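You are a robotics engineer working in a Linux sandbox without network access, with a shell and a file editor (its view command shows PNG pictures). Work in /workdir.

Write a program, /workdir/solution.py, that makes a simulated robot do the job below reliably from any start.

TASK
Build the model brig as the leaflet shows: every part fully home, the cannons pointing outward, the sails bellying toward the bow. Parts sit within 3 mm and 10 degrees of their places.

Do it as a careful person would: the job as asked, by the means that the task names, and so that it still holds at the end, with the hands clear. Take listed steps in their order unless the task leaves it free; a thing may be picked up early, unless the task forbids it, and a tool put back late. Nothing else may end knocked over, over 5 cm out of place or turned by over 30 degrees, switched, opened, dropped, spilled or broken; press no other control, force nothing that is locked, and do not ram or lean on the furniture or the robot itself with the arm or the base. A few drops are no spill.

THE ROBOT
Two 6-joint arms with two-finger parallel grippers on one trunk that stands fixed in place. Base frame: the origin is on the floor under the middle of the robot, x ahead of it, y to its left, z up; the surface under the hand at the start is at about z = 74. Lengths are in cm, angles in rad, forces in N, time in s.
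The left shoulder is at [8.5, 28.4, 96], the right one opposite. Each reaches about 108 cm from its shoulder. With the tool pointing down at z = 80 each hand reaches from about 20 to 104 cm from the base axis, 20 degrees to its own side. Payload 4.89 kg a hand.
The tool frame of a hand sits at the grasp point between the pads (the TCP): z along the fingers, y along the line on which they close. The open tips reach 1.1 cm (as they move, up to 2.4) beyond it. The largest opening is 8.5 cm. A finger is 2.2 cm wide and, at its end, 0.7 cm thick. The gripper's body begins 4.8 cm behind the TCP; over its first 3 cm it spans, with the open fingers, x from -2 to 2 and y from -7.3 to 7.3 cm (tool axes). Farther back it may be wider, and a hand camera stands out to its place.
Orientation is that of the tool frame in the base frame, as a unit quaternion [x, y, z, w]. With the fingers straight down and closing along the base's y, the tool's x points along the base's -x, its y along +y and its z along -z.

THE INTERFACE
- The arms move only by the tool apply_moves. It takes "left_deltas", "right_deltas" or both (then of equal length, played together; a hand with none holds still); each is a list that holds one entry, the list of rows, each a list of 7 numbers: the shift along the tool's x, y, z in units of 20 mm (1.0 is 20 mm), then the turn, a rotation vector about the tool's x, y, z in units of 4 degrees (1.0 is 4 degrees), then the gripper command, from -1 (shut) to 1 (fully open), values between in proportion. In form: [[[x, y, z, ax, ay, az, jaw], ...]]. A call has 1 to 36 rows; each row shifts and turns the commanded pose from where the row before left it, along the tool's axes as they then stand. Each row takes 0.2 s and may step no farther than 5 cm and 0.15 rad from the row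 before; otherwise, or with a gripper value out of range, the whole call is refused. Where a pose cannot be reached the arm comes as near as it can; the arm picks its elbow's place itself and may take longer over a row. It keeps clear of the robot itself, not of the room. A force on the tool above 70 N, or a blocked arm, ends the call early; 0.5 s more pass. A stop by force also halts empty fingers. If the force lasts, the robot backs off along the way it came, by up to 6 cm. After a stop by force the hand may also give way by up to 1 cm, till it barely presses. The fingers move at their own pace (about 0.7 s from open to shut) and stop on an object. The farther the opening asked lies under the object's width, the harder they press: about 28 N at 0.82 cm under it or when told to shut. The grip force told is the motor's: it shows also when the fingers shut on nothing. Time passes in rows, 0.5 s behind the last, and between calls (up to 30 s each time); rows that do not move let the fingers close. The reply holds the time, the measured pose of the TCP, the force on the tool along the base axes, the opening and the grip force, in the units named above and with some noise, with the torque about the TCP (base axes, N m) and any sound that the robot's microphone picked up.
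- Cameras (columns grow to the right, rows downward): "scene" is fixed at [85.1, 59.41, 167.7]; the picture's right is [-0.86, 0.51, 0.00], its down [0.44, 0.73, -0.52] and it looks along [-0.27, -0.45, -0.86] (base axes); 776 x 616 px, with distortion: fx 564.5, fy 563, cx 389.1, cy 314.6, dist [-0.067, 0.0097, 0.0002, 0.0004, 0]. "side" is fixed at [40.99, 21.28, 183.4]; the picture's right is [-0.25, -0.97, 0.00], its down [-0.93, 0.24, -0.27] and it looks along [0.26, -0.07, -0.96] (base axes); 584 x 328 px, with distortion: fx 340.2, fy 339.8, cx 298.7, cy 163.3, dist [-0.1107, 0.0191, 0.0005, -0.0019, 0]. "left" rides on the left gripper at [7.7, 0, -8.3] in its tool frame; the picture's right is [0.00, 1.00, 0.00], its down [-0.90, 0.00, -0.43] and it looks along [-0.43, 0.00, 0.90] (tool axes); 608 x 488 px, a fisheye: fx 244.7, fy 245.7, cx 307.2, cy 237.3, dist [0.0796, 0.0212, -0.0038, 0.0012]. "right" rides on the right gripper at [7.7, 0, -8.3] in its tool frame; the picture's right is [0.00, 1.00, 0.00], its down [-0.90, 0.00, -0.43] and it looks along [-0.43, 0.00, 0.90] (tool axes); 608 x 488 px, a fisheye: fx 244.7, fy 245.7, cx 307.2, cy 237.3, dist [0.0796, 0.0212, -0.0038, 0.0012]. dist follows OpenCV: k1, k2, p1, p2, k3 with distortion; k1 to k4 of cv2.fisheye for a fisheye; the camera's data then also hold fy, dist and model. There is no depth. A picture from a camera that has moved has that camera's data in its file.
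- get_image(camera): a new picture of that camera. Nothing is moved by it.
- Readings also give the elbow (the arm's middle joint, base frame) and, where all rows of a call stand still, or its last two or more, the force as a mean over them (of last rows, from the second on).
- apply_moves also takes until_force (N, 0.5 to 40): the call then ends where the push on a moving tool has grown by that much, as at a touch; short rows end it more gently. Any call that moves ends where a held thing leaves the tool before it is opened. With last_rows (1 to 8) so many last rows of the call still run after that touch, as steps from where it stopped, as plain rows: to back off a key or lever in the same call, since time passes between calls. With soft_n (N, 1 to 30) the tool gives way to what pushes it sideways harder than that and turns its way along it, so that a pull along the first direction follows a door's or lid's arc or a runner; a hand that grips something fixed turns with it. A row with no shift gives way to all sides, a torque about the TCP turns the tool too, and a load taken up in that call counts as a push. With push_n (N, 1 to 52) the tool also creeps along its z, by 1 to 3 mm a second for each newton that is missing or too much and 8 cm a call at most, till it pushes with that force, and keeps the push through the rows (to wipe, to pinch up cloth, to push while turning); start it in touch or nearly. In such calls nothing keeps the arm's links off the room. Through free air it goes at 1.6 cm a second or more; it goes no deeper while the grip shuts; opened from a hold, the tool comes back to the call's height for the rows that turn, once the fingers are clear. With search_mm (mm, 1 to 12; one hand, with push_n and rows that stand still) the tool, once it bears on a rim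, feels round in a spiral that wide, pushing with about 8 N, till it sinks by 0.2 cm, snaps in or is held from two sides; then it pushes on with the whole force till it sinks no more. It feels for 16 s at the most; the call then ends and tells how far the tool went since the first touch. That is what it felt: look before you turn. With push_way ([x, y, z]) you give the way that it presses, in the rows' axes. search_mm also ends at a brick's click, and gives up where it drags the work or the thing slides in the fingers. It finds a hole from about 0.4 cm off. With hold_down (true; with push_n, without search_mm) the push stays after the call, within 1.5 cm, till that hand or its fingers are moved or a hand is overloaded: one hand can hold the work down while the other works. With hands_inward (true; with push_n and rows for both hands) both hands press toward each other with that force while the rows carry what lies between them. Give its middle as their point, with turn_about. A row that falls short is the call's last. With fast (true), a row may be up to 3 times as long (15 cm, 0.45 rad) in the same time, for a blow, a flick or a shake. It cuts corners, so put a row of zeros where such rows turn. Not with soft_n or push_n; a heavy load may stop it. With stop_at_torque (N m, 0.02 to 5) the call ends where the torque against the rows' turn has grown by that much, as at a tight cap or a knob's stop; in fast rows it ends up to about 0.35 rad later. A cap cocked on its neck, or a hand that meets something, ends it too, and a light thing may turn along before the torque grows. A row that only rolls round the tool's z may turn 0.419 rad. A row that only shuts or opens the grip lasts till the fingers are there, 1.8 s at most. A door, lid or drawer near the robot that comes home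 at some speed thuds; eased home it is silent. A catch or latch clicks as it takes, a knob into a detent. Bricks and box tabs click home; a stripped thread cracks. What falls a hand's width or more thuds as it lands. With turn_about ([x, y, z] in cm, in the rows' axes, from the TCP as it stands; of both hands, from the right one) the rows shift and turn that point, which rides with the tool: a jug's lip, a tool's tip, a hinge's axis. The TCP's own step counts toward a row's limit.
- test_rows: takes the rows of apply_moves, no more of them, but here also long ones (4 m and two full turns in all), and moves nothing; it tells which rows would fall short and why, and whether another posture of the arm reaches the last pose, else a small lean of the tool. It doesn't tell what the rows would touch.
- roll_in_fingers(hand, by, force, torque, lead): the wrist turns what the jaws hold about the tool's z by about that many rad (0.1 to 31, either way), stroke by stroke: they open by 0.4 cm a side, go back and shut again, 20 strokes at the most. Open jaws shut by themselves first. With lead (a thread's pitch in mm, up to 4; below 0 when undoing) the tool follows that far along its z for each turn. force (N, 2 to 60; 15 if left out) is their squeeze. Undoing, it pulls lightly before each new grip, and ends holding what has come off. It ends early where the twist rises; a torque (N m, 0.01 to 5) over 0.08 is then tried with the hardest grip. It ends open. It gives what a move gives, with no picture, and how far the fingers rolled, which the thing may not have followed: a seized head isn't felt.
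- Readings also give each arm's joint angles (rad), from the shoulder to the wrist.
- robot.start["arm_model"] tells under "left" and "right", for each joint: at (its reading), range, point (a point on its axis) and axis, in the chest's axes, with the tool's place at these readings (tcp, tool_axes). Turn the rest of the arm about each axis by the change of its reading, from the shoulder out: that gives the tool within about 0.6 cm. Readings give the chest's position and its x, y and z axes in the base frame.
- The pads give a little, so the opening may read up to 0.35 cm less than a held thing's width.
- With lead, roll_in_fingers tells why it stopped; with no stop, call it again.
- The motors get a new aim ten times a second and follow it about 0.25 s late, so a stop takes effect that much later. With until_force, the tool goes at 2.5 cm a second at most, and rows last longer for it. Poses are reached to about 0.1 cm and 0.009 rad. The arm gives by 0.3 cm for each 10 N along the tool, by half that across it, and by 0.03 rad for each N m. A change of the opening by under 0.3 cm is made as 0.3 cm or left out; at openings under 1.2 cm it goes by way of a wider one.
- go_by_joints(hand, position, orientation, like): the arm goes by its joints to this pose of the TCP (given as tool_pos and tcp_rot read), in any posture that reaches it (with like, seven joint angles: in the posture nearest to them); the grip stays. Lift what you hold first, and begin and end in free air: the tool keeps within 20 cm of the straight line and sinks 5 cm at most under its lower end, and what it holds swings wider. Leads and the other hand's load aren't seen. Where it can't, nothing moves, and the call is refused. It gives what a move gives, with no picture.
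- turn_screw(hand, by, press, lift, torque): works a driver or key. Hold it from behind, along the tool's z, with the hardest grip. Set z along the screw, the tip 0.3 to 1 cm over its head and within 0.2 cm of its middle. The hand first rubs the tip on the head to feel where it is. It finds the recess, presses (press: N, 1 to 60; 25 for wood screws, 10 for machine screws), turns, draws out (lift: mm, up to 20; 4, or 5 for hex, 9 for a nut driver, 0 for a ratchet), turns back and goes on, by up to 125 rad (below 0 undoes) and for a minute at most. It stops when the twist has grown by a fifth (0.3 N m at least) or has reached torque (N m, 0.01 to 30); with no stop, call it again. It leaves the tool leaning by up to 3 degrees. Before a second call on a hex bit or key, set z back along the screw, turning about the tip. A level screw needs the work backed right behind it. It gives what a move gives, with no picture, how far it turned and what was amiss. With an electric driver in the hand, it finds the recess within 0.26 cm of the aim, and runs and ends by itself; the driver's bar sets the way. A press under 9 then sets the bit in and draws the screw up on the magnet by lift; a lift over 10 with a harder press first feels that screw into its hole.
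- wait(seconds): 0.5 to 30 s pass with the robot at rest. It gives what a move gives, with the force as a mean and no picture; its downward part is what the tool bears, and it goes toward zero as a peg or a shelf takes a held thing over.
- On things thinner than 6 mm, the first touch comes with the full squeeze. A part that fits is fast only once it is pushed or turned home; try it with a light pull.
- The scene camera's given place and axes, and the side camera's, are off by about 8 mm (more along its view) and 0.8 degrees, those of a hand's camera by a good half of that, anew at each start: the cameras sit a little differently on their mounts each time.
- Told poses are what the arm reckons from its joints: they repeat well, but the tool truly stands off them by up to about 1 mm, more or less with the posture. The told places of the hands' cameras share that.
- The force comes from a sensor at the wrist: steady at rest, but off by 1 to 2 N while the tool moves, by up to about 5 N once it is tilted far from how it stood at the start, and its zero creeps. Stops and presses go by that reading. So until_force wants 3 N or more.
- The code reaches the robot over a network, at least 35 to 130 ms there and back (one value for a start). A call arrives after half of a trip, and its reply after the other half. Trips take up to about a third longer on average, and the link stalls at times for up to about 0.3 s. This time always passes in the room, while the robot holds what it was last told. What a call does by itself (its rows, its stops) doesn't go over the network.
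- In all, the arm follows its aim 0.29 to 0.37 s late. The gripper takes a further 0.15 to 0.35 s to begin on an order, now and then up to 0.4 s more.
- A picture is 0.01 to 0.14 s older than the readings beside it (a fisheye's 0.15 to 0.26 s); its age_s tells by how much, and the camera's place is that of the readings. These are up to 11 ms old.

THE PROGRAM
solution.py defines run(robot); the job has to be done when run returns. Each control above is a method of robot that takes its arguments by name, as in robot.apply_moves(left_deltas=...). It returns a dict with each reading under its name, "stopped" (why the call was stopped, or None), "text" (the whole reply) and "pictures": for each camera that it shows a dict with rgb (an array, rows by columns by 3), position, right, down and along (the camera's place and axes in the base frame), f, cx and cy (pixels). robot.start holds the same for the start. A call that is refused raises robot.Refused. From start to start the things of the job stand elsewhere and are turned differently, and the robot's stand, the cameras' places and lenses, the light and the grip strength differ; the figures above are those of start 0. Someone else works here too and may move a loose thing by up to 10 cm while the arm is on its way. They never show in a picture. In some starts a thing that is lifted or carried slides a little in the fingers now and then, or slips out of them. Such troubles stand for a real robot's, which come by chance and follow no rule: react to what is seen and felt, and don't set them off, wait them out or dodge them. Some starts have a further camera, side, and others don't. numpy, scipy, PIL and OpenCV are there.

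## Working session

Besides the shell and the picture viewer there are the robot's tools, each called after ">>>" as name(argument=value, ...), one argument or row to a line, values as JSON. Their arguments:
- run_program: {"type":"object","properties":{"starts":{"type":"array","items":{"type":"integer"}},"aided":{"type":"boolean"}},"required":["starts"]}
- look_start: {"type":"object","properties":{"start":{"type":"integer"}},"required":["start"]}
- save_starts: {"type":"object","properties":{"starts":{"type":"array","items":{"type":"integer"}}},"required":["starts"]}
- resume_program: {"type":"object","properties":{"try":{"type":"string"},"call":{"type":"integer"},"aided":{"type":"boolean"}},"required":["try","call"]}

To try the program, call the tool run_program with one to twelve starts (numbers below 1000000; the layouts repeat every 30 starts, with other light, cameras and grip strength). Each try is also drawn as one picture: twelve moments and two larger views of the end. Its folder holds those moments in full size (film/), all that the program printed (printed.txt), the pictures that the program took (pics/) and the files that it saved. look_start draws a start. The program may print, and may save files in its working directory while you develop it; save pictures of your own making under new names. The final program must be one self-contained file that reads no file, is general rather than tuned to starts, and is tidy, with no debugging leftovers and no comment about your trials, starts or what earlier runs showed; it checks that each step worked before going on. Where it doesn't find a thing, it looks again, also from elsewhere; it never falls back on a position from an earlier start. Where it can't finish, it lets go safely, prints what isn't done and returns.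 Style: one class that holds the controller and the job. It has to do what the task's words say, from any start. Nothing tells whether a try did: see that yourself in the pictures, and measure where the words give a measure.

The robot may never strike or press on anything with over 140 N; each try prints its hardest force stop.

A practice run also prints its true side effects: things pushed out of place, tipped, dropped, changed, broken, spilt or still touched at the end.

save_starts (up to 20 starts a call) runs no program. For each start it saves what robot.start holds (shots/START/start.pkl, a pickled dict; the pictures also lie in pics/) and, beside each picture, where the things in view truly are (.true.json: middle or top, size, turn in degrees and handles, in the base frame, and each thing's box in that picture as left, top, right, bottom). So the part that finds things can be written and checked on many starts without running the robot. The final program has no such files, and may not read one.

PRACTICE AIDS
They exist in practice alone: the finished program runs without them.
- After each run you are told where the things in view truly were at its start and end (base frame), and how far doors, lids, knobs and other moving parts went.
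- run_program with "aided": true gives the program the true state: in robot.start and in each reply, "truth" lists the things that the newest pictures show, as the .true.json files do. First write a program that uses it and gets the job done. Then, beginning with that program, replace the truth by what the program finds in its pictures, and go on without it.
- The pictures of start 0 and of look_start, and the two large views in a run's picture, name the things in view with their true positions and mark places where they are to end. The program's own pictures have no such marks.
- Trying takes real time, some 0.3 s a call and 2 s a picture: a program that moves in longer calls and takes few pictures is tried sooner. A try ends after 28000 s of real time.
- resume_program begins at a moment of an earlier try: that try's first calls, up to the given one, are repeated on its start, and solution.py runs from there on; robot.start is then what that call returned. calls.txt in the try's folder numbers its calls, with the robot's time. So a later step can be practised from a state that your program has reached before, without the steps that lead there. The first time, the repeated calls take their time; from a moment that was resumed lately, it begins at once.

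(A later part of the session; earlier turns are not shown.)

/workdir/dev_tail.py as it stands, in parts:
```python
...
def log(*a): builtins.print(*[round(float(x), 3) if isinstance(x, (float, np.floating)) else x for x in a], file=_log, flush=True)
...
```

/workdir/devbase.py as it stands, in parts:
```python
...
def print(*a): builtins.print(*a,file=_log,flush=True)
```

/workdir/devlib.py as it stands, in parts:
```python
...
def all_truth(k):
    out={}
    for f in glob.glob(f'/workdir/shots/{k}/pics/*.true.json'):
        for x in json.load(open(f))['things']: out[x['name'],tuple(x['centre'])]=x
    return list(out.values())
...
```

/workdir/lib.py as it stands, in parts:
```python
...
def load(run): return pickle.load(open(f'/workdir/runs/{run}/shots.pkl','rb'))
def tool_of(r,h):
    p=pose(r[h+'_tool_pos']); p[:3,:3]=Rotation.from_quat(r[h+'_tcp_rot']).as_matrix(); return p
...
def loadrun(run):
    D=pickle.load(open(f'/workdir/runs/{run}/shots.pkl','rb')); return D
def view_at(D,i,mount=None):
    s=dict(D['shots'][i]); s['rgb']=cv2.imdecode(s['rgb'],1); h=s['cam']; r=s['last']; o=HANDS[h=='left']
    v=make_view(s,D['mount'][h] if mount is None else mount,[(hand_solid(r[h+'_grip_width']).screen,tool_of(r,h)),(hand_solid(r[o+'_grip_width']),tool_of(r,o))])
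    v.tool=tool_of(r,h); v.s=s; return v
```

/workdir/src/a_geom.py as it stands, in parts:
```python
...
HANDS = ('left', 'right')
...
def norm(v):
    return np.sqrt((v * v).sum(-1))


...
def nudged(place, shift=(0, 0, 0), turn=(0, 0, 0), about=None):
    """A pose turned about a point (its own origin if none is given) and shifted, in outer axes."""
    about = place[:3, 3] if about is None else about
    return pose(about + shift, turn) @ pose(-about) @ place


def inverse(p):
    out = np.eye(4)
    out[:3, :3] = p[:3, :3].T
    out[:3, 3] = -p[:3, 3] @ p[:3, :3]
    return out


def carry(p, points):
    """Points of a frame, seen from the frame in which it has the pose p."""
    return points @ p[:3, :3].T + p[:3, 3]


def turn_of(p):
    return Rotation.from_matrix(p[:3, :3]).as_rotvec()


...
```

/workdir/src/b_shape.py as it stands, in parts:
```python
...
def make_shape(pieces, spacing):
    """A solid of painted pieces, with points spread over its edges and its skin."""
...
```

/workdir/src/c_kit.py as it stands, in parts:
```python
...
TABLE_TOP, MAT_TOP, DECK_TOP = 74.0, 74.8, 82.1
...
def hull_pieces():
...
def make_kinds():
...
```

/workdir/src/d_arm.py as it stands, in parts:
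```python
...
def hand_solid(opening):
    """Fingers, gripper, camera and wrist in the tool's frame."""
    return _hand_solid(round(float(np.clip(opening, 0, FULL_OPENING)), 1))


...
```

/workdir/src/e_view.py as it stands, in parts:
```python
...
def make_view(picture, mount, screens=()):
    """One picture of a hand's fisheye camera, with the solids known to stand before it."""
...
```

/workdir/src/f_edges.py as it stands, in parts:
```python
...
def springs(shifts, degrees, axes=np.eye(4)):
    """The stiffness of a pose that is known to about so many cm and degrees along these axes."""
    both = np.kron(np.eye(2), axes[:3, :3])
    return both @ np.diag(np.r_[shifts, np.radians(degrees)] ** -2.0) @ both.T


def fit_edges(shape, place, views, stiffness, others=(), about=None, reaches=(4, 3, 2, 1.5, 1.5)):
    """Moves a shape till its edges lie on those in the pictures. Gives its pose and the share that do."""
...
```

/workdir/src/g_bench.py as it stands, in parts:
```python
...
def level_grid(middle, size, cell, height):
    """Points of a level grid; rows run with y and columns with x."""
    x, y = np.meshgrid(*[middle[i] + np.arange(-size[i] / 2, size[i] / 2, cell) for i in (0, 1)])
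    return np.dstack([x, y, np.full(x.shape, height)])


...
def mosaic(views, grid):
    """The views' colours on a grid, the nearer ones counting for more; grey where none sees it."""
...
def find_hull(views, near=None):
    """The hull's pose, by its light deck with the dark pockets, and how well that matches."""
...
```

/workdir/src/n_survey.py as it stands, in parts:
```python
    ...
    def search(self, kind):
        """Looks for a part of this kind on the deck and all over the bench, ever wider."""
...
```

```bash
cd /workdir && cat src/d_arm.py src/e_view.py src/f_edges.py; cat runs/013_start33/log.txt
```

```text
# ------------------------------------------------------------------------------- the arms

CAMERA = np.array([7.7, 0, -8.3])
DOWN = np.diag([-1.0, 1, -1, 1])
FULL_OPENING = 8.5
GOOD_GRIP, POOR_GRIP = 2.6, 5.5


def tip_of(opening):
    """How far the fingertips reach beyond the TCP."""
    return np.sqrt(5.75 ** 2 - (opening / 2 - 0.57) ** 2) - 3.3


def hand_solid(opening):
    """Fingers, gripper, camera and wrist in the tool's frame."""
    return _hand_solid(round(float(np.clip(opening, 0, FULL_OPENING)), 1))


@functools.lru_cache(maxsize=None)
def _hand_solid(opening):
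    y, z = opening / 2, tip_of(opening)
    pad = [(1.1, y, z), (1.1, y + 0.75, z), (1.1, y, z - 3.75), (1.1, y + 0.75, z - 3.75)]
    back = [(0.8, y + 0.75, z - 0.6), (0.8, y + 1.3, z - 2.2), (0.8, y + 1.4, z - 4), (0.8, y + 0.6, z - 4)]
    links = [(1.95, y + 0.5, z - 4.2), (1.95, y + 1.6, z - 3.7), (1.95, y + 3.2, z - 4.6), (1.95, y + 3.2, z - 5.7),
             (1.95, 0.6, -8), (1.95, 6.2 + y / 4, -7.5), (1.95, 5.5, -10.5)]
    fingers = [mirrored(piece, X) * (1, side, 1) for piece in (pad, back, links) for side in (1, -1)]
    body = np.vstack([box(4, 4, -4.8, -4.8), lathe([(-7.5, 3.9), (-14, 4.1)], sides=8)])
    camera = np.vstack([box(4.2, 4.4, -11.5, -9.0, 8.4), box(2, 4.4, -7.9, -7.9, 9.0), box(2, 4, -13.5, -11, 3.5)])
    solid = make_solid(fingers + [body, lathe([(-14, 4.4), (-30, 4.8)], sides=8), camera])
    solid.screen = make_solid(fingers + [body])
    return solid


def arm_posture(hand, tool):
    """The elbow, the wrist's two joints, the hand's roll and the reach to spare; None if out of reach."""
    side = 1 if hand == 'right' else -1
    base, along = np.array([6.0, -42.0 * side, 96.0]), tool[:3, 2]
    wrist = tool[:3, 3] - 24.2 * along
    x, y, _ = wrist - base
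    if np.hypot(x, y) < 25:
        return None
    azimuth = np.arctan2(y, x) - side * np.arcsin(13.4 / np.hypot(x, y))
    outward, left = np.array([np.cos(azimuth), np.sin(azimuth), 0]), np.array([-np.sin(azimuth), np.cos(azimuth), 0])
    link = np.cross(along, left)
    if norm(link) < 0.4:
        return None
    link = unit(link)
    bend = wrist - 10 * link - 13.4 * side * left
    span = norm(bend - base)
    roll = np.arctan2(tool[:3, 1] @ link, -tool[:3, 0] @ link)
    if not 25 < span < 81.2 or abs(roll) > 2.98 or link @ outward < -0.3:
        return None
    rise = np.arctan2(bend[2] - base[2], (bend - base) @ outward)
    rise += np.arccos((span ** 2 + 42.5 ** 2 - 39.2 ** 2) / (2 * 42.5 * span))
    elbow = base + 42.5 * (np.cos(rise) * outward + np.sin(rise) * Z)
    return Record(joints=np.array([elbow, bend, wrist - 10 * link, wrist]), roll=roll, spare=81.7 - span)


def grips_of(kind):
    """The ways to hold a part: the tool's pose in its frame, the width and how poor the hold is."""
    if kind.grips is None:
        tools, widths, costs = [], [], []
        for axis, width, middle, breadth, height, reluctance in kind.faces:
            a, b = np.meshgrid(*[np.linspace(-0.9, 0.9, 9)] * 2)
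            patch = a.reshape(-1, 1) * breadth * np.cross(axis, Z) + b.reshape(-1, 1) * height * Z
            ample = min(4 * breadth * height, 2.2 * min(2 * breadth, 2.2))
            for tilt, sense in itertools.product(range(0, 360, 15), (1, -1)):
                frame = pose(middle)
                frame[:3, :3] = spin(axis, tilt)[:3, :3] @ np.c_[np.cross(Z, sense * axis), sense * axis, -Z]
                x, _, z = (patch @ frame[:3, :3]).T
                for aside, reach in itertools.product((0, 0.5, -0.5, 0.9, -0.9), (-0.4, -0.15, 0.1, 0.35, 0.6, 0.9, 1.2)):
                    area = np.mean((abs(x - aside) < 1.1) & (z < reach)) * 4 * breadth * height
                    if area > min(0.8, 0.7 * ample) and reach < z.max() + 0.45:
                        tools.append(frame @ pose((aside, 0, reach - tip_of(width))))
                        widths.append(width)
                        costs.append(reluctance + 1.2 * (1 - min(area / ample, 1)) + 0.4 * abs(aside) - 0.02 * reach)
        tips = [box(2.2, width + 1.5, tip_of(width), tip_of(width))[::2] for width in widths]
        kind.grips = Record(tools=np.array(tools), widths=np.array(widths), costs=np.array(costs), tips=np.array(tips),
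                            fits={})
    return kind.grips


def grip_fits(kind, i):
    """Whether the fingers get to this grip without touching the rest of the part."""
    grips = kind.grips
    if i not in grips.fits:
        cloud = carry(inverse(grips.tools[i]), kind.shape.cloud)
        solid = hand_solid(grips.widths[i] + 0.6)
        grips.fits[i] = all(distance(solid, cloud + back * Z).min() > 0.1 for back in (0, 1.5))
    return grips.fits[i]


def between(start, end, stride, winding=0):
    """Poses from start to end, at most a row apart; the hand rolls `winding` more full turns."""
    tilt = swing(start[:3, 2], end[:3, 2])
    rest = inverse(tilt @ start) @ end
    roll, tilt = np.arctan2(rest[1, 0], rest[0, 0]) + 2 * np.pi * winding, turn_of(tilt)
    shift = end[:3, 3] - start[:3, 3]
    count = int(max(norm(shift) / stride, np.hypot(roll, norm(tilt)) / 0.14)) + 1
    return [nudged(start, t * shift, t * tilt) @ pose(turn=t * roll * Z) for t in np.arange(1, count + 1) / count]


def aiming(target, away, yaw, tilt):
    """The tool's pose that has its camera look at a target from so far, leaning by `tilt` degrees."""
    tool = spin(Z, yaw) @ DOWN @ spin(Y, -tilt)
    return pose(target - carry(tool, CAMERA + away * Z)) @ tool


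# ------------------------------------------------------------------------------- pictures

def tones(rgb):
    """Brightness, redness and yellowness."""
    red, green, blue = np.moveaxis(np.log(rgb + np.float32(12)), -1, 0)
    return np.stack([(red + green + blue) / 3, red - green, green - blue], -1)


def balance(rgb):
    """The gains that give the mat its usual colour in this picture."""
    pixels = rgb[::4, ::4].reshape(-1, 3)
    _, redness, yellowness = tones(pixels).T
    green = pixels[(redness < -0.27) & (abs(yellowness - 0.24) < 0.16)]
    return np.float32(PAINTS['mat'][3] / np.percentile(green, 55, axis=0) if len(green) > 300 else (1, 1, 1))


def make_view(picture, mount, screens=()):
    """One picture of a hand's fisheye camera, with the solids known to stand before it."""
    told = pose(picture['position'])
    told[:3, :3] = Rotation.from_matrix(np.c_[picture['right'], picture['down'], picture['along']]).as_matrix()
    return Record(rgb=picture['rgb'], told=told, pose=told @ mount, screens=list(screens), lens=picture['dist'],
                  focal=np.array([picture['f'], picture['fy']]), centre=np.array([picture['cx'], picture['cy']]),
                  smooth=cv2.GaussianBlur(picture['rgb'], (0, 0), 0.6), gains=balance(picture['rgb']))


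def project(view, points):
    q = (points - view.pose[:3, 3]) @ view.pose[:3, :3]
    r = np.sqrt(q[..., 0] ** 2 + q[..., 1] ** 2) + 1e-9
    t = np.arctan2(r, q[..., 2])
    k, s = view.lens, np.minimum(t * t, 3)
    bent = t * (1 + s * (k[0] + s * (k[1] + s * (k[2] + s * k[3]))))
    return q[..., :2] * (bent / r)[..., None] * view.focal + view.centre


def in_frame(view, pixels):
    height, width = view.rgb.shape[:2]
    return ((norm(pixels - view.centre) < 1.2 * view.focal[0]) & (pixels > 4).all(-1)
            & (pixels[..., 0] < width - 5) & (pixels[..., 1] < height - 5))


def sees(view, points, others=()):
    """Which points lie in the picture, hidden neither by the hand nor by these other solids."""
    seen = in_frame(view, project(view, points))
    for solid, place in itertools.chain(view.screens, others):
        back, i = inverse(place), np.flatnonzero(seen)
        seen[i] = ~hides(solid, carry(back, points[i]), carry(back, view.pose[:3, 3]), 0.03)
    return seen


def sample(image, pixels):
    pixels = pixels.astype(np.float32)
    return cv2.remap(image, pixels[..., 0], pixels[..., 1], cv2.INTER_LINEAR, None, cv2.BORDER_REPLICATE)


# ------------------------------------------------------------------------ fitting by edges

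def measure_edges(view, points, ways, reach, rising=False):
    """Looks up to `reach` pixels across each edge point for the edge in the picture.

    Gives how the point's picture moves across the edge as the point moves, how many pixels
    off the edge was found, and how clear it is. `rising` edges go from dark to light.
    """
    at = project(view, points)
    along = unit(project(view, points + 0.01 * ways) - at)
    across = along[:, ::-1] * (-1, 1)
    offsets = np.arange(-reach - 1, reach + 1.1, 0.5)
    line = at[:, None] + offsets[:, None] * across[:, None]
    colours = sum(sample(view.smooth, line + k * along[:, None]) / 3 for k in (-1.2, 0, 1.2))
    change = colours[:, 2:] - colours[:, :-2]
    slope = np.maximum(change.sum(-1), 0) / 1.7 if rising else norm(change)
    before, peak, after, offsets = slope[:, :-2], slope[:, 1:-1], slope[:, 2:], offsets[2:-2]
    merit = (peak >= before) * (peak > after) * peak / (peak + (80 if rising else 25))
    pick = np.arange(len(at)), (merit * np.exp(-(offsets / reach) ** 2 / (3 if rising else 1))).argmax(1)
    before, peak, after = before[pick], peak[pick], after[pick]
    miss = offsets[pick[1]] + np.clip(0.25 * (before - after) / (before - 2 * peak + after - 1e-6), -0.3, 0.3)
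    faint = 14 * np.sqrt(colours.mean((1, 2)) / 100 + 0.3)
    gain = np.stack([((project(view, points + 0.01 * axis) - at) * across).sum(1) * 100 for axis in (X, Y, Z)], 1)
    return gain, miss, (merit[pick] > 0) * peak ** 2 / (peak ** 2 + faint ** 2)


def solve_robustly(slopes, misses, weights, stiffness, offset, scale):
    """The step that best removes the misses, heedless of strays, while a spring holds offset + step."""
    step = np.zeros(slopes.shape[1])
    for _ in range(6):
        w = weights / (1 + ((misses - slopes @ step) / scale) ** 2)
        step = np.linalg.solve(slopes.T @ (slopes * w[:, None]) + stiffness,
                               slopes.T @ (w * misses) - stiffness @ offset)
    return step


def springs(shifts, degrees, axes=np.eye(4)):
    """The stiffness of a pose that is known to about so many cm and degrees along these axes."""
    both = np.kron(np.eye(2), axes[:3, :3])
    return both @ np.diag(np.r_[shifts, np.radians(degrees)] ** -2.0) @ both.T


def fit_edges(shape, place, views, stiffness, others=(), about=None, reaches=(4, 3, 2, 1.5, 1.5)):
    """Moves a shape till its edges lie on those in the pictures. Gives its pose and the share that do."""
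    about = carry(place, shape.middle) if about is None else about
    moved, share = np.zeros(6), 0.0
    for reach in reaches:
        now, rows = nudged(place, moved[:3], moved[3:], about), []
        for view in views:
            at, way = outline(shape, carry(inverse(now), view.pose[:3, 3]))
            at, way = carry(now, at), way @ now[:3, :3].T
            seen = sees(view, at, others)
            if seen.any():
                gain, miss, clear = measure_edges(view, at[seen], way[seen], reach)
                rows.append(np.c_[gain, np.cross(at[seen] - about - moved[:3], gain), miss, clear])
        if not rows:
            return place, 0.0
        slopes, misses, clear = np.split(np.vstack(rows), [6, 7], axis=1)
        step = solve_robustly(slopes, misses[:, 0], clear[:, 0], stiffness, moved, 0.3 * reach)
        share = (clear[:, 0] * (abs(misses[:, 0] - slopes @ step) < 0.8)).sum() / (len(clear) + 10)
        moved += step
    return nudged(place, moved[:3], moved[3:], about), share


def pocket_rims():
    """Points on the rims of the deck's pockets, and the ways along them (the pocket on the left)."""
    at, ways = [], []
    for x, y, sx, sy in itertools.chain(*POCKETS.values()):
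        corners = np.array([(-1, -1, 0), (1, -1, 0), (1, 1, 0), (-1, 1, 0)]) * (sx / 2, sy / 2, 0) + (x, y, 0)
        for a, b in zip(corners, np.roll(corners, -1, 0)):
            steps = np.linspace(0.2, norm(b - a) - 0.2, round(norm(b - a) / 0.2))
            at += [a + t * unit(b - a) for t in steps]
            ways += [unit(b - a)] * len(steps)
    return np.array(at), np.array(ways)


RIMS = pocket_rims()


def measure_rims(view, hull, reach, others=()):
    """measure_edges for the pockets' rims. A wide look takes only the rims that hide their walls."""
    at, ways, eye = carry(hull, RIMS[0]), RIMS[1] @ hull[:3, :3].T, view.pose[:3, 3]
    use = sees(view, at, others) & (norm(at - eye) < (40 if reach > 2 else 27))
    if reach > 3:
        use &= (np.cross(ways, Z) * (eye - at)).sum(1) > -1
    if not use.any():
        return np.zeros((0, 3)), np.zeros((0, 3)), np.zeros(0), np.zeros(0)
    return at[use], *measure_edges(view, at[use], ways[use], reach, rising=True)


def calibrate(views, hull):
    """Fits the hull's pose and how one hand's camera truly sits. Gives both and the share of rims met."""
    stiffness = np.diag(np.r_[0.5, 0.5, 0.5, 0.01, 0.01, 0.01, 3, 3, 0.02, 0.1, [0.015] * 3 * len(views)] ** -2.0)
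    found = np.zeros(len(stiffness))
    for reach in (12, 12, 8, 8, 5, 3, 2, 2, 1.5, 1.5):
        rows = []
        for i, view in enumerate(views):
            view.pose = view.told @ pose(found[:3], found[3:6])
            place = nudged(hull, found[6:9] + found[10 + 3 * i:13 + 3 * i], found[9] * Z)
            at, gain, miss, clear = measure_rims(view, place, reach)
            own, axes = np.zeros((len(at), 3 * len(views))), view.pose[:3, :3]
            own[:, 3 * i:3 * i + 3] = gain
            rows.append(np.c_[-gain @ axes, np.cross(gain, at - view.pose[:3, 3]) @ axes, gain,
                              np.cross(at - place[:3, 3], gain)[:, 2], own, miss, clear])
        rows = np.vstack(rows)
        step = solve_robustly(rows[:, :-2], rows[:, -2], rows[:, -1], stiffness, found, 0.3 * reach)
        found += step
    met = (abs(rows[:, -2] - rows[:, :-2] @ step) < 0.8) & (rows[:, -1] > 0.3)
    return nudged(hull, found[6:9], found[9] * Z), pose(found[:3], found[3:6]), met.sum() / (len(met) + 100)


  [1] t=3 l 10  [ 37.94  61.98 105.98] F [-0.1, -0.1, 0.1] w 8.52 
  [2] t=7 r 15  [84.44 28.34 97.5 ] F [1.1, -0.6, -1.6] w 8.52 
  [3] picture 0 right
  [4] t=13 r 25  [ 37.66 -61.86 105.64] F [0.8, 0.2, -0.6] w 8.52 
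cpu 1.0
```

```bash
cd /workdir && cat src/h_parts.py; cat sumlog.py; cat devlib.py
```

```text
# -------------------------------------------------------------------------- finding parts

# What a cell of a chart shows when no part is before it: unknown, or one of these paints.
UNKNOWN, ON_MAT, ON_TABLE, ON_DECK = range(4)
GROUND_PAINTS = {ON_MAT: ['mat'], ON_TABLE: ['mat', 'table'], ON_DECK: ['tan']}
SHADES, CELL = 40, 0.2


@functools.cache
def evidence_table():
    """For each ground and colour, the log odds of each paint against that ground."""
    levels = np.float32((np.arange(SHADES) + 0.5) ** 2 * 280 / SHADES ** 2)
    colours, likely = tones(np.array(list(itertools.product(levels, repeat=3)))), {}
    for name, (spread, *shades) in PAINTS.items():
        spreads = np.array([0.15 + spread, spread, spread])
        apart = norm((colours[:, None] - tones(np.array(shades))) / spreads)
        likely[name] = ((1 + apart ** 2 / 6) ** -4.5).mean(1, keepdims=True) / spreads.prod()
    paints = np.hstack(list(likely.values()))
    stray, table = 0.1 * paints.mean(1, keepdims=True) + 0.01, [np.zeros_like(paints)]
    for names in GROUND_PAINTS.values():
        ground = sum(likely[name] for name in names)
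        table.append(np.log((paints + 0.1 * ground + 0.5 * stray) / (ground + stray)))
    return np.float32(np.vstack(table))


def make_chart(view, ground, others):
    """A picture laid on the ground's level; each cell holds its row of the evidence table."""
    eye = view.pose[:3, 3]
    low, high = np.maximum(ground.low - 12, eye[:2] - 42), np.minimum(ground.high + 12, eye[:2] + 42)
    grid = level_grid((low + high) / 2, np.maximum(high - low, 2), CELL, ground.level)
    colours, seen = rectified(view, grid, others)
    shades = np.minimum(np.sqrt(colours / 280) * SHADES, SHADES - 1).astype(np.int32) @ (SHADES ** 2, SHADES, 1)
    seen = cv2.erode(np.uint8(seen), np.ones((3, 3)))
    rows = np.pad((ground.shows(grid) * SHADES ** 3 + shades) * seen, 1).astype(np.int32)
    return Record(eye=np.float32(eye), level=ground.level, grid=grid, rows=rows, corner=np.float32(grid[0, 0, :2] - 1.5 * CELL))


def read_chart(chart, points):
    """The rows of the evidence table for what the chart shows behind these points."""
    stretch = np.float32((chart.eye[2] - chart.level) / CELL) / np.maximum(chart.eye[2] - points[..., 2], 1)
    column, row = [np.clip((points[..., i] - chart.eye[i]) * stretch + (chart.eye[i] - chart.corner[i]) / CELL,
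                           0, chart.rows.shape[1 - i] - 1).astype(np.int32) for i in (0, 1)]
    return chart.rows[row, column]


def cover(chart, shape, place):
    """Blanks the cells of a chart that a newly found thing hides."""
    eye, middle = chart.eye, carry(place, shape.middle)
    coarse = chart.grid[1::3, 1::3]
    hidden = hides(shape, carry(inverse(place), coarse.reshape(-1, 3)), carry(inverse(place), eye), 0.2)
    hidden = np.pad(hidden.reshape(coarse.shape[:2]).repeat(3, 0).repeat(3, 1), (1, 3))
    chart.rows[hidden[:chart.rows.shape[0], :chart.rows.shape[1]]] = 0


def trust(charts, points, most):
    """How much each chart counts for each point: the nearest few that see it count."""
    weights = np.array([(read_chart(c, points) > 0) * (25 / np.maximum(norm(points - c.eye), 18)) ** 3 for c in charts])
    weights[weights < np.sort(weights, 0)[-min(most, len(charts))]] = 0
    return weights / (weights.sum(0) + 0.1)


def rate(rest, places, charts, trusts, count=300):
    """The evidence, in cm², that the charts give for a part resting so at each of these poses."""
    shape, places = rest.shape, np.float32(places)
    pick = slice(None, None, max(1, len(shape.skin_at) // count))
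    points = np.float32(shape.skin_at[pick]) @ places[:, :3, :3].transpose(0, 2, 1) + places[:, None, :3, 3]
    total = np.zeros(len(places))
    for chart, weights in zip(charts, np.broadcast_to(trusts, (len(charts), len(places)))):
        i = np.flatnonzero(weights)
        if len(i):
            eyes = ((chart.eye - places[i, :3, 3])[:, None] @ places[i, :3, :3])[:, 0]
            areas = shown_areas(shape, unit(eyes - np.float32(rest.centre)), pick)
            evidence = evidence_table()[read_chart(chart, points[i]), shape.skin_paint[pick]]
            total[i] += weights[i] * (areas * evidence).sum(1) * pick.step
    return total


def rests_of(kind):
    """The ways in which a part stays put: on its stand, or on a face of its outline."""
    if kind.rests is None:
        shape = kind.shape
        solid = [hull for hull, (_, paint) in zip(shape.hulls, shape.pieces) if paint != 'cloth']
        centre = np.average([hull.points.mean(0) for hull in solid], 0, [hull.volume for hull in solid])
        planes = ConvexHull(shape.corners).equations
        heights = -(planes[:, :3] @ centre + planes[:, 3])
        kind.rests, downs = [], []
        for i in np.argsort(heights):
            down = planes[i, :3]
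            steady = heights[i] < heights[planes[:, :3] @ down > 0.99].min() + 1e-3
            inside = (planes[:, :3] @ (centre + (heights[i] - 1e-3) * down) + planes[:, 3]).max() < 0
            if steady and inside and heights[i] < 2 * heights.min() and not any(down @ other > 0.95 for other in downs):
                downs += [variant[:3, :3] @ down for variant in kind.variants]
                kind.rests.append(Record(kind=kind, shape=shape, centre=centre, stand=None,
                                         place=pose(heights[i] * Z) @ swing(down, -Z) @ pose(-centre)))
        if kind.stand:
            both = shape.pieces + [(carry(kind.stand.place, c), paint) for c, paint in kind.stand.shape.pieces]
            kind.rests.append(Record(kind=kind, shape=make_shape(both, 0.3), centre=centre, stand=kind.stand,
                                     place=pose(-centre * (1, 1, 0)) @ inverse(kind.stand.place)))
        for rest in kind.rests:
            rest.wide = norm(carry(rest.place, rest.shape.corners)[:, :2]).max()
    return kind.rests


def dropped(rest, places, ground):
    """These poses, raised or sunk till the shape touches the ground."""
    if rest.stand:
        points = (places @ rest.stand.place)[:, None, :3, 3]
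    else:
        points = rest.shape.cloud @ places[:, :3, :3].transpose(0, 2, 1) + places[:, None, :3, 3]
    places = places.copy()
    places[:, 2, 3] -= (points[..., 2] - ground.height(points)).min(1)
    return places


def guesses(rest, charts, ground):
    """Rough poses at which a part might rest so: the best for each neighbourhood and heading."""
    feet = level_grid((ground.low + ground.high) / 2, ground.high - ground.low, 0.6, 0).reshape(-1, 3)
    feet[:, 2] = ground.height(feet)
    centres = np.float32(feet + carry(rest.place, rest.centre))
    trusts, odds = trust(charts, centres, 4), evidence_table()[:, np.unique(rest.shape.skin_paint)].max(1)
    likely = np.flatnonzero((trusts * [np.minimum(odds[read_chart(c, centres)], 2) for c in charts]).sum(0) > 0.9)
    full = 360 / len(rest.kind.variants) if abs(rest.place[2, 2]) > 0.9 else 360
    yaws = np.linspace(0, full, int(full * rest.wide / 50) + 4)[1:]
    turns, scores = np.array([spin(Z, yaw) @ rest.place for yaw in yaws]), np.zeros((len(feet), len(yaws)))
    for first in range(0, len(likely), 100):
        batch = likely[first:first + 100]
        places = np.repeat(turns[None], len(batch), 0)
        places[..., :3, 3] += feet[batch, None]
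        scores[batch] = rate(rest, places.reshape(-1, 4, 4), charts, trusts[:, batch].repeat(len(yaws), 1),
                             90).reshape(len(batch), -1)
    kept, feet, scores = [], feet[likely], scores[likely]
    while len(kept) < 60 and scores.max(initial=0) > 2:
        i, j = np.unravel_index(scores.argmax(), scores.shape)
        kept.append(Record(rest=rest, place=pose(feet[i]) @ turns[j], score=scores[i, j], at=feet[i]))
        alike = abs((yaws - yaws[j] + full / 2) % full - full / 2) < min(50, full / 3)
        scores[np.outer(norm(feet - feet[i]) < 1.5, alike)] = 0
    return kept


def polish(guess, charts, trusts, ground):
    """Shakes a guess about, keeping what the charts like best and what lies lowest."""
    rest, noise = guess.rest, np.random.default_rng(0)
    guess.on_edge = np.ptp(ground.height(carry(guess.place, 1.2 * rest.shape.corners))) > 0 and not rest.stand
    for size in (0.4, 0.3, 0.2, 0.12) + (0.3, 0.2, 0.12) * bool(guess.on_edge):
        shifts, turns = noise.normal(size=(2, 50, 3)) * size * (np.arange(50) > 0)[:, None]
        about, places = carry(guess.place, rest.centre), np.repeat(guess.place[None], 50, 0)
        turns = Rotation.from_rotvec(turns * (guess.on_edge, guess.on_edge, 1.3) / rest.wide).as_matrix()
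        places[:, :3, :3] = turns @ places[:, :3, :3]
        places[:, :3, 3] = about + shifts + turns @ (guess.place[:3, 3] - about)
        places = dropped(rest, places, ground)
        scores = rate(rest, places, charts, trusts)
        best = (scores - 4 * (places[:, 2, :3] @ rest.centre + places[:, 2, 3])).argmax()
        guess.place, guess.score = places[best], scores[best]


def views_on(shape, place, views, others):
    """The nearest few views that show most of a shape."""
    points = carry(place, shape.cloud[::20])
    views = sorted(views, key=lambda view: norm(view.pose[:3, 3] - place[:3, 3]))
    return list(itertools.islice((view for view in views if sees(view, points, others).mean() > 0.5), 4))


def fit_part(thing, views, others):
    """Fits a loose part's edges to pictures. Gives its pose and the share of them that they bear out."""
    stiffness = springs((0.5, 0.5, 0.02), (0.1, 0.1, 8)) if thing.upright else springs((0.3, 0.3, 0.06), (3, 3, 6))
    return fit_edges(thing.rest.shape, thing.place, views, stiffness, others)


def make_part(guess, views, ground, others):
    """A guess fitted by its edges, and set level if it stands nearly so."""
    rest, place = guess.rest, guess.place
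    if guess.on_edge:
        place = fit_edges(rest.shape, place, views, springs((0.3, 0.3, 0.3), (8, 8, 8)), others, reaches=(6, 4, 3, 2))[0]
    upright = place[2, 2] > 0.993 and not rest.stand
    if upright:
        place = nudged(place, turn=turn_of(swing(place[:3, 2], Z)), about=carry(place, rest.centre))
        levels = ground.height(carry(place, rest.shape.corners))
        place[2, 3] = levels[abs(levels - place[2, 3]).argmin()]
    thing = Record(kind=rest.kind, shape=rest.kind.shape, place=place, loose=True, upright=upright, rest=rest,
                   sure=not guess.on_edge and bool(upright or rest.stand), views=views)
    thing.place, thing.share = fit_part(thing, views, others)
    return thing


def best_of(rivals, views, charts, ground, others):
    """The part that best explains the spot on which these guesses compete."""
    trusts = trust(charts, np.float32([carry(rivals[0].place, rivals[0].rest.centre)]), 6)
    for guess in rivals:
        polish(guess, charts, trusts, ground)
    lead, *rivals = sorted(rivals, key=lambda guess: -guess.score)
    views = views_on(lead.rest.shape, lead.place, views, others)
    things = [make_part(guess, views, ground, others)
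              for guess in [lead] + [guess for guess in rivals[:5] if guess.score > 0.65 * lead.score]]
    for thing in things:
        thing.score = rate(thing.rest, thing.place[None], charts, trusts)[0]
        thing.merit = thing.score * (0.1 + thing.share)
    best = max(things, key=lambda thing: thing.merit)
    for thing in things:
        alike = thing.kind is best.kind and any(angle_between(thing.place @ v, best.place) < 20 for v in best.kind.variants)
        best.sure &= best.share > 0.38 and (alike or 1.25 * thing.merit < best.merit)
    return best


def find_parts(wanted, views, ground, others):
    """Looks on some ground for parts of the wanted kinds, the clearest first; `others` are known to be there."""
    charts, found = [make_chart(view, ground, others) for view in views], []

    def lacking(kind):
        return sum(other is kind for other in wanted) > sum(thing.kind is kind for thing in found)

    for on_stand in (True, False):
        kinds = filter(lacking, {kind.name: kind for kind in wanted}.values())
        pool = [guess for kind in kinds for rest in rests_of(kind) if bool(rest.stand) == on_stand
                for guess in guesses(rest, charts, ground)]
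        for _ in range(2 * len(wanted) + 2):
            pool = sorted((g for g in pool if g.score > 2 and lacking(g.rest.kind)), key=lambda g: -g.score)
            if not pool:
                break
            lead = pool[0]
            near = [norm(g.at - lead.at) < 2.5 for g in pool]
            rivals = [g for g in itertools.compress(pool, near) if g.score > 0.55 * lead.score][:14]
            best = best_of(rivals, views, charts, ground, others + [(t.rest.shape, t.place) for t in found])
            pool = [g for g, gone in zip(pool, near) if not gone]
            if best.share > (0.35 if on_stand else 0.25) and best.score > (15 if on_stand else 3):
                found.append(best)
                for chart in charts:
                    cover(chart, best.rest.shape, best.place)
                for g in pool:
                    if norm(g.at - lead.at) < best.shape.radius + g.rest.shape.radius + 2:
                        trusts = trust(charts, np.float32([carry(g.place, g.rest.centre)]), 4)
                        g.score = rate(g.rest, g.place[None], charts, trusts, 90)[0]
    return found


import sys,re
full='-v' in sys.argv
def sq(l): return re.sub(r'\s+',' ',l).replace('[ ','[').replace(' ]',']')
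for run in [a for a in sys.argv[1:] if a!='-v']:
    print('##',run); line=''; odd=False; t=0
    def flush():
        if line and (full or odd): print(line)
    for l in open(f'runs/{run}/log.txt'):
        l=sq(l.rstrip()); w=l.split()
        if not w: continue
        if l.startswith('====='):
            flush(); m=re.search(r'===== (\D+) (SEAT|RELAY) \[.*\] (left|right) cost (\S+) w (\S+)',l); line=f't{t} {m[1]} {m[2][0]} {m[3][0]} c{float(m[4]):.1f} w{m[5]}:'; odd=False
        elif l.startswith(' ['):
            m=re.search(r't=(\d+)',l); t=m[1] if m else t
            if re.search(r' w [-\d.]+ \S',l):
                msg=re.split(r' w [-\d.]+ ',l)[-1]
                if 'as much as was asked' not in msg and 'search' not in msg and 'felt' not in msg: line+=f' STOP{w[0]}'+msg[:80]; odd=True
        elif w[0]=='approach': line+=f' A{float(w[1]):.2f}'; odd|=float(w[1])<0.3
        elif w[0]=='refit_load': line+=f' L{float(w[1]):.2f}'+l[l.index('['):l.index(']')+1]; odd|=float(w[1])<0.2
        elif w[0]=='rims': line+=f' R{w[1]}/{float(w[2]):.2f}'; odd|=float(w[2])<0.3
        elif w[0]=='support': line+=f' S{float(w[1]):.2f}'; odd|=float(w[1])<0.25
        elif w[0] in('touch','searched','repushed'): line+=f' {w[0][0]}{float(w[1]):.2f}'; odd|=w[0]=='repushed' and abs(float(w[1]))>0.3
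        elif w[0]=='pushed': line+=f' p{w[1]}:{float(w[2]):.2f}/{float(w[4]):.2f}'+('' if w[5]=='True' else ' LOOSE'); odd|=w[5]!='True'
        elif w[0]=='seated':
            m=re.search(r' ([\d.]+) (\[.*?\]) (\[.*\])',l); line+=f' H{float(m[1]):.2f}{m[2]}'+(m[3] if max(abs(float(x)) for x in m[3][1:-1].split())>2 else ''); odd|=float(m[1])<0.25 or max(abs(float(x)) for x in m[2][1:-1].split())>0.2
        elif w[0]=='found':
            if 'EXAMINE' in line or 'RESCAN' in line or 'SWEEP' in line and 'SEAT' in line: line+=' F:'+re.sub(r'\] \[.*\]',']',l[7:])
        elif w[0]=='DISCOVER': pass
        elif w[0]=='EXAMINE': line+=' EXAMINE'
        elif w[0]=='SWEEP' and not line: pass
        elif w[0]=='cpu': flush(); line=''; print('end t',t,l)
        else: line+=' '+l[:150]; odd=True
    flush()
from lib import *
NAMES={'ship cannon':'cannon','ship boat':'boat','ship helm':'helm','thick mast':'mast'}
def all_truth(k):
    out={}
    for f in glob.glob(f'/workdir/shots/{k}/pics/*.true.json'):
        for x in json.load(open(f))['things']: out[x['name'],tuple(x['centre'])]=x
    return list(out.values())
def truth_place(x):
    n=NAMES.get(x['name'],x['name']); c=x['centre']; z=x['foot_top_z'][0]; p=pose((c[0],c[1],z))@spin(Z,x['yaw'])
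    if n=='cannon': p=p@spin(Z,180)@pose((0,-0.75,0))
    if n=='pennant': p=p@pose((-1.3,0,0))
    if 'sail' in n:
        p=p@pose((-0.8,0,0)); p[2,3]=x['foot_top_z'][1]-1.72
    return n,p
def fake_world(b,tr):
    b.mat=Record(place=b.hull.place@pose((1.5,-4.5,-7.3)),half=np.array([44,18.]))
    for x in tr:
        n,p=truth_place(x); k=b.kinds[n]
        if x['tilt']>10: 
            b.add(Record(kind=None,shape=make_shape([(box(5,5,0,3),'red')],0.5),place=p,loose=False)); continue
        b.add(Record(kind=k,shape=k.shape,place=p,loose=True,resting=True))
        if k.stand: b.add(Record(kind=None,shape=k.stand.shape,place=p@k.stand.place,loose=False))
    b.add(Record(kind=None,shape=make_shape([(box(0.2,70,0,30),'white')],1.0),place=pose(b.hull.place[:3,3]+(15,-5,-8))@spin(Y,30),loose=False))
```

```bash
cd /workdir && ls shots | tr '\n' ' '; cat > t10.py <<'EOF'
from devlib import *
for k in range(40):
    try: s=pickle.load(open(f'shots/{k}/start.pkl','rb'))
    except Exception as e: print(k,e); continue
    tr=[x for x in all_truth(k) if 'hull' in x['name']]
    views=[make_view(s['pictures'][h],np.eye(4),[(hand_solid(8.5).screen,tool_of(s,h)),(hand_solid(8.5),tool_of(s,HANDS[h=='left']))]) for h in HANDS]
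    p,m=find_hull(views)
    print(k,round(m,2),p[:2,3].round(1),np.degrees(turn_of(p)[2]).round(0),[(x['centre'][:2],x['yaw']) for x in tr], np.round(s['left_tool_pos']),np.round(s['right_tool_pos']), list(s['pictures']))
EOF
python3 t10.py
```

```text
0 1 10 11 12 13 14 15 16 17 18 19 2 20 21 22 23 24 25 26 27 28 29 3 30 31 32 33 34 35 36 37 38 39 4 5 6 7 8 9 0 0.74 [70.2 11.8] -89.0 [] [ 50.  36. 106.] [ 55.  -9. 108.] ['scene', 'right', 'left', 'side']
1 0.86 [65.  11.8] -90.0 [] [ 51.  24. 110.] [ 62. -18. 104.] ['scene', 'right', 'left', 'side']
2 0.76 [69.8 -3.8] -91.0 [] [ 55.  12. 104.] [ 58. -29. 104.] ['scene', 'right', 'left', 'side']
3 0.69 [79.8 12.2] -89.0 [] [ 62.  38. 105.] [ 54. -16. 110.] ['scene', 'right', 'left', 'side']
4 0.81 [69.4  6.2] -90.0 [] [ 65.  25. 107.] [ 52. -22. 111.] ['scene', 'right', 'left', 'side']
5 0.85 [64.6 -3.4] -91.0 [] [ 56.   8. 108.] [ 60. -51. 103.] ['scene', 'right', 'left', 'side']
6 0.84 [75.4 -3.4] -89.0 [] [ 53.  17. 109.] [ 61. -35. 112.] ['scene', 'right', 'left', 'side']
7 0.84 [70.2  6.6] -90.0 [] [ 57.  28. 110.] [ 68. -29. 107.] ['scene', 'right', 'left', 'side']
8 0.79 [69.8 11.4] -90.0 [] [ 57.  29. 109.] [ 53. -18. 103.] ['scene', 'right', 'left', 'side']
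9 0.73 [80.6  1. ] -91.0 [] [ 67.  31. 104.] [ 71. -36. 104.] ['scene', 'right', 'left', 'side']
10 0.86 [59.4 11.4] -90.0 [] [ 52.  33. 104.] [ 53. -18. 107.] ['scene', 'right', 'left', 'side']
11 0.77 [64.6 11.8] -91.0 [] [ 51.  24. 107.] [ 65. -31. 105.] ['scene', 'right', 'left', 'side']
12 0.78 [70.6  6.2] -89.0 [] [ 53.  27. 110.] [ 52. -20. 113.] ['scene', 'right', 'left', 'side']
13 0.74 [74.6  6.6] -91.0 [] [ 53.  19. 112.] [ 64. -23. 110.] ['scene', 'right', 'left', 'side']
14 0.85 [70.2 11.8] -89.0 [] [ 60.  23. 106.] [ 58. -21. 103.] ['scene', 'right', 'left', 'side']
15 0.65 [75.4  1.8] -91.0 [] [ 54.  13. 113.] [ 50. -32. 106.] ['scene', 'right', 'left', 'side']
16 0.78 [80.2  7. ] -91.0 [] [ 57.  18. 110.] [ 63. -32. 112.] ['scene', 'right', 'left', 'side']
17 0.74 [69.8 16.6] -90.0 [] [ 50.  24. 112.] [ 57. -18. 104.] ['scene', 'right', 'left', 'side']
18 0.73 [70.2  1.4] -90.0 [] [ 60.  27. 104.] [ 64. -30. 111.] ['scene', 'right', 'left', 'side']
19 0.87 [65. 11.] -89.0 [] [ 66.  39. 110.] [ 54. -14. 112.] ['scene', 'right', 'left', 'side']
20 0.85 [65.8 16.6] -91.0 [] [ 55.  43. 112.] [ 55.  -9. 110.] ['scene', 'right', 'left', 'side']
21 0.84 [65.  16.6] -89.0 [] [ 49.  36. 112.] [ 53. -17. 113.] ['scene', 'right', 'left', 'side']
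22 0.71 [79.8  6.6] -90.0 [] [ 53.  18. 104.] [ 64. -30. 105.] ['scene', 'right', 'left', 'side']
23 0.77 [65.4 -3.4] -89.0 [] [ 55.  12. 110.] [ 47. -42. 105.] ['scene', 'right', 'left', 'side']
24 0.88 [64.6  6.6] -90.0 [] [ 62.  36. 112.] [ 66. -21. 104.] ['scene', 'right', 'left', 'side']
25 0.88 [60.2  1. ] -91.0 [] [ 53.  17. 107.] [ 59. -28. 113.] ['scene', 'right', 'left', 'side']
26 0.67 [70.2  1.8] -90.0 [] [ 53.  20. 107.] [ 52. -21. 107.] ['scene', 'right', 'left', 'side']
27 0.62 [75.  16.6] -91.0 [] [ 56.  35. 106.] [ 54. -16. 104.] ['scene', 'right', 'left', 'side']
28 0.72 [75.4 -3.8] -89.0 [] [ 55.  13. 109.] [ 48. -40. 109.] ['scene', 'right', 'left', 'side']
29 0.88 [59.8  6.6] -89.0 [] [ 59.  30. 107.] [ 63. -32. 107.] ['scene', 'right', 'left', 'side']
30 0.84 [69.8 11.4] -91.0 [] [ 60.  45. 105.] [ 65. -21. 103.] ['scene', 'right', 'left', 'side']
31 0.85 [65.8 11.8] -91.0 [] [ 66.  37. 111.] [ 52. -20. 110.] ['scene', 'right', 'left', 'side']
32 0.71 [69.8 -3.4] -92.0 [] [ 54.  16. 110.] [ 54. -35. 108.] ['scene', 'right', 'left', 'side']
33 0.46 [94.2 40.2] -86.0 [] [ 51.  32. 109.] [ 53. -19. 112.] ['scene', 'right', 'left', 'side']
34 0.78 [70.2  7. ] -91.0 [] [ 65.  30. 103.] [ 59. -24. 113.] ['scene', 'right', 'left', 'side']
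35 0.74 [64.6 -3.4] -91.0 [] [ 47.   4. 113.] [ 46. -39. 108.] ['scene', 'right', 'left', 'side']
36 0.71 [75. -3.] -88.0 [] [ 54.  14. 105.] [ 56. -33. 111.] ['scene', 'right', 'left', 'side']
37 0.73 [69.8  7. ] -89.0 [] [ 50.  24. 113.] [ 53. -17. 112.] ['scene', 'right', 'left', 'side']
38 0.77 [70.6 12.6] -90.0 [] [ 57.  29. 104.] [ 53. -18. 109.] ['scene', 'right', 'left', 'side']
39 0.74 [80.2  1.8] -90.0 [] [ 56.  28. 112.] [ 60. -24. 107.] ['scene', 'right', 'left', 'side']
```

```bash
cd /workdir && cat > t11.py <<'EOF'
from devlib import *
ims=[]
for k in (33,27):
    s=pickle.load(open(f'shots/{k}/start.pkl','rb'))
    views=[make_view(s['pictures'][h],np.eye(4),[(hand_solid(8.5).screen,tool_of(s,h)),(hand_solid(8.5),tool_of(s,HANDS[h=='left']))]) for h in HANDS]
    print([v.gains for v in views])
    grid=level_grid((75, 5), (100, 140), 0.4, DECK_TOP)
    m=np.uint8(np.clip(mosaic(views,grid),0,255))[...,::-1]
    m=cv2.resize(m,None,fx=488/350,fy=488/350)
    ims.append(np.hstack([v.rgb[...,::-1] for v in views]+[m[:488]]))
cv2.imwrite('v/a.png',np.vstack(ims))
EOF
python3 t11.py
```

```text
[array([0.787, 0.852, 0.807], dtype=float32), array([0.565, 0.628, 0.597], dtype=float32)]
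[array([0.972, 0.959, 1.057], dtype=float32), array([1.045, 1.055, 1.15 ], dtype=float32)]
```

View /workdir/v/a.png

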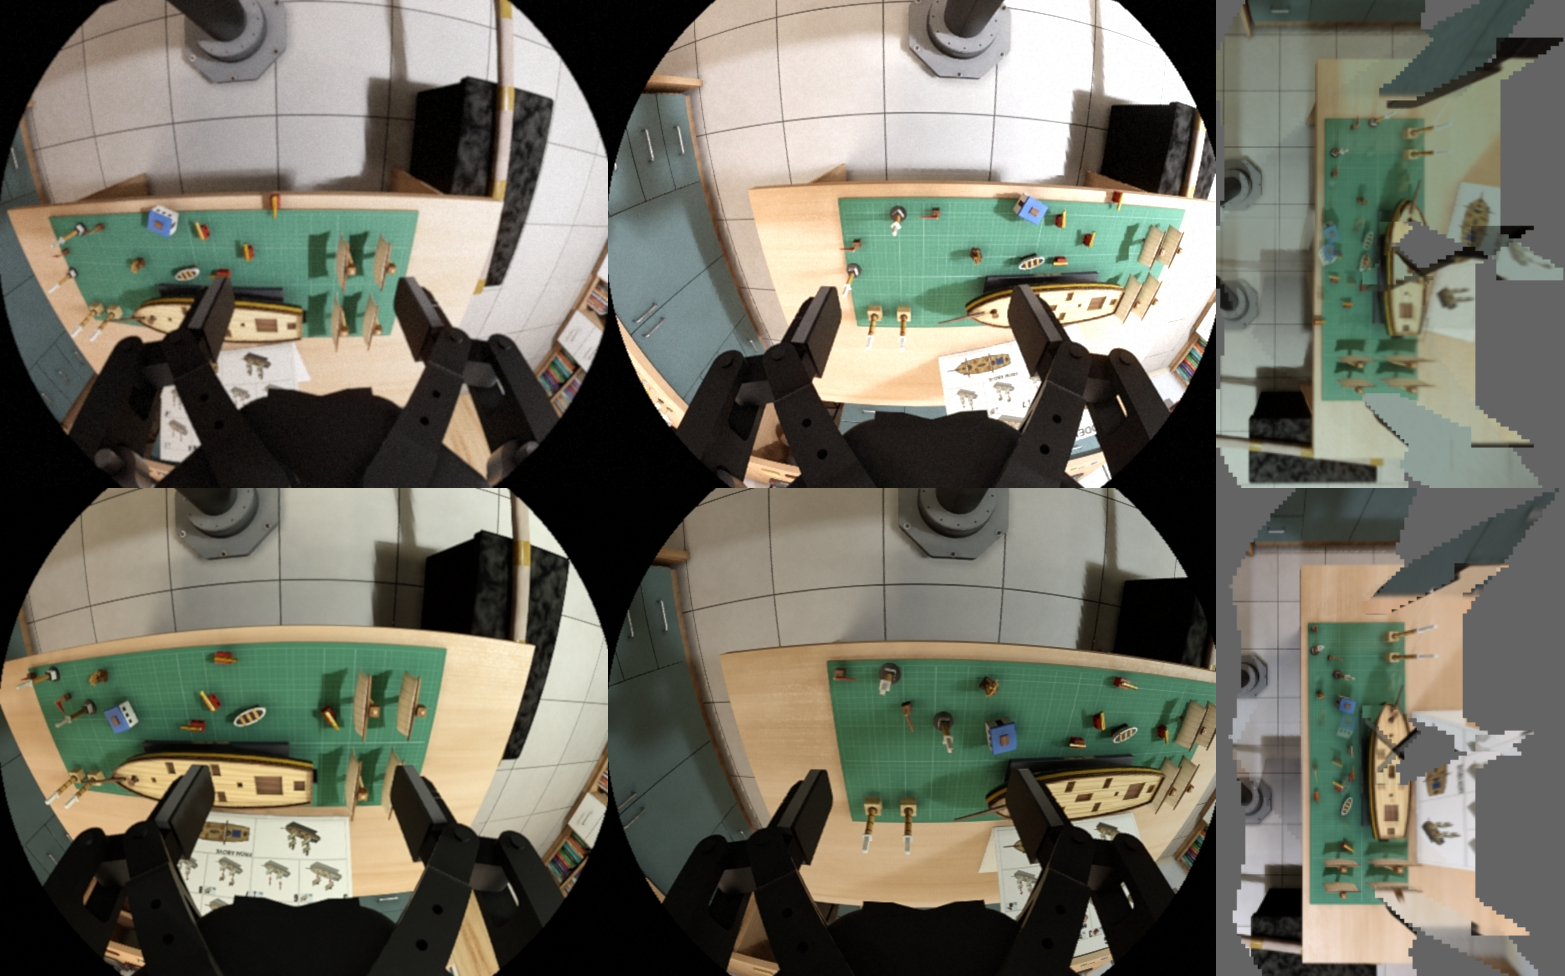

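```bash
cd /workdir && cat > t12.py <<'EOF'
from devlib import *
import re
K=make_kinds(); H=make_shape(hull_pieces(),0.5)
for run in sys.argv[1:]:
    D=loadrun(run); L=open(f'runs/{run}/log.txt').read().splitlines()
    pic=None; pics=[]
    for l in L:
        m=re.search(r'picture (\d+)',l)
        if m: pics.append(int(m[1]))
        if l.startswith('seated'):
            i=pics[-1]; v=view_at(D,i); w=v.s['world']; n,p,_=w[-1]; k=K[n]
            others=[(H if a=='hull' else K[a].shape,b) for a,b,c in w[:-1] if a]
            out=[]
            def chk(v,pl,oth=others):
                q,s=fit_edges(k.shape,pl,[v],springs((0.08,0.08,0.05),(1,1,2)),oth,carry(pl,k.depth/2*Z)); o=inverse(pl)@q
                return f'{s:.2f}/{norm(o[:3,3]):.2f}'
            out=[chk(v,p),'| low .3',chk(v,nudged(p,-0.3*Z)),'.5',chk(v,nudged(p,-0.5*Z)),'1.',chk(v,nudged(p,-1*Z)),'| empty',chk(view_at(D,pics[-2]),p)]
            print(f'{n:12}',*out)
EOF
python3 t12.py 013_start34 013_start45
```

```text
cannon       0.53/0.05 | low .3 0.48/0.18 .5 0.35/0.08 1. 0.39/0.08 | empty 0.28/0.11
cannon       0.52/0.03 | low .3 0.42/0.14 .5 0.43/0.20 1. 0.35/0.13 | empty 0.30/0.04
cannon       0.53/0.03 | low .3 0.44/0.12 .5 0.35/0.04 1. 0.41/0.11 | empty 0.34/0.04
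cannon       0.43/0.03 | low .3 0.41/0.11 .5 0.35/0.08 1. 0.42/0.11 | empty 0.31/0.03
boat         0.77/0.05 | low .3 0.74/0.14 .5 0.70/0.23 1. 0.33/0.02 | empty 0.29/0.07
deck house   0.62/0.03 | low .3 0.64/0.15 .5 0.60/0.26 1. 0.18/0.04 | empty 0.20/0.07
helm         0.59/0.03 | low .3 0.59/0.13 .5 0.57/0.20 1. 0.42/0.02 | empty 0.35/0.05
mast         0.60/0.05 | low .3 0.55/0.04 .5 0.47/0.04 1. 0.42/0.09 | empty 0.26/0.20
mast         0.56/0.05 | low .3 0.52/0.05 .5 0.48/0.05 1. 0.37/0.10 | empty 0.25/0.17
wide sail    0.59/0.04 | low .3 0.58/0.12 .5 0.56/0.22 1. 0.29/0.01 | empty 0.27/0.12
wide sail    0.66/0.02 | low .3 0.67/0.15 .5 0.45/0.13 1. 0.30/0.02 | empty 0.10/0.13
topmast      0.62/0.10 | low .3 0.60/0.10 .5 0.59/0.13 1. 0.48/0.22 | empty 0.17/0.15
topmast      0.69/0.12 | low .3 0.67/0.12 .5 0.64/0.28 1. 0.33/0.03 | empty 0.20/0.08
narrow sail  0.57/0.13 | low .3 0.40/0.15 .5 0.25/0.14 1. 0.29/0.10 | empty 0.24/0.05
narrow sail  0.59/0.07 | low .3 0.63/0.19 .5 0.33/0.07 1. 0.28/0.06 | empty 0.15/0.07
pennant      0.47/0.05 | low .3 0.43/0.07 .5 0.41/0.13 1. 0.40/0.02 | empty 0.45/0.18
pennant      0.45/0.09 | low .3 0.41/0.03 .5 0.40/0.04 1. 0.34/0.02 | empty 0.20/0.12
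cannon       0.45/0.04 | low .3 0.46/0.11 .5 0.42/0.18 1. 0.32/0.09 | empty 0.22/0.02
cannon       0.44/0.05 | low .3 0.38/0.09 .5 0.33/0.11 1. 0.30/0.03 | empty 0.26/0.06
cannon       0.45/0.03 | low .3 0.40/0.12 .5 0.27/0.03 1. 0.30/0.10 | empty 0.23/0.08
cannon       0.48/0.04 | low .3 0.41/0.10 .5 0.36/0.15 1. 0.28/0.04 | empty 0.28/0.03
boat         0.72/0.03 | low .3 0.64/0.15 .5 0.61/0.24 1. 0.33/0.04 | empty 0.33/0.07
deck house   0.57/0.02 | low .3 0.55/0.19 .5 0.49/0.32 1. 0.18/0.08 | empty 0.11/0.02
helm         0.51/0.07 | low .3 0.50/0.14 .5 0.50/0.19 1. 0.40/0.06 | empty 0.27/0.02
mast         0.57/0.04 | low .3 0.56/0.03 .5 0.51/0.03 1. 0.41/0.11 | empty 0.26/0.08
mast         0.59/0.05 | low .3 0.57/0.04 .5 0.50/0.05 1. 0.41/0.11 | empty 0.22/0.09
wide sail    0.44/0.04 | low .3 0.42/0.15 .5 0.27/0.08 1. 0.26/0.07 | empty 0.21/0.19
wide sail    0.54/0.05 | low .3 0.56/0.15 .5 0.56/0.26 1. 0.28/0.09 | empty 0.10/0.01
topmast      0.59/0.12 | low .3 0.58/0.07 .5 0.56/0.05 1. 0.45/0.13 | empty 0.18/0.03
topmast      0.57/0.07 | low .3 0.55/0.06 .5 0.52/0.14 1. 0.37/0.18 | empty 0.22/0.12
narrow sail  0.56/0.12 | low .3 0.29/0.11 .5 0.24/0.02 1. 0.30/0.17 | empty 0.17/0.08
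narrow sail  0.50/0.11 | low .3 0.42/0.08 .5 0.33/0.03 1. 0.28/0.03 | empty 0.21/0.09
pennant      0.43/0.09 | low .3 0.38/0.01 .5 0.38/0.08 1. 0.41/0.03 | empty 0.27/0.06
pennant      0.50/0.03 | low .3 0.49/0.05 .5 0.48/0.05 1. 0.41/0.05 | empty 0.24/0.03
```

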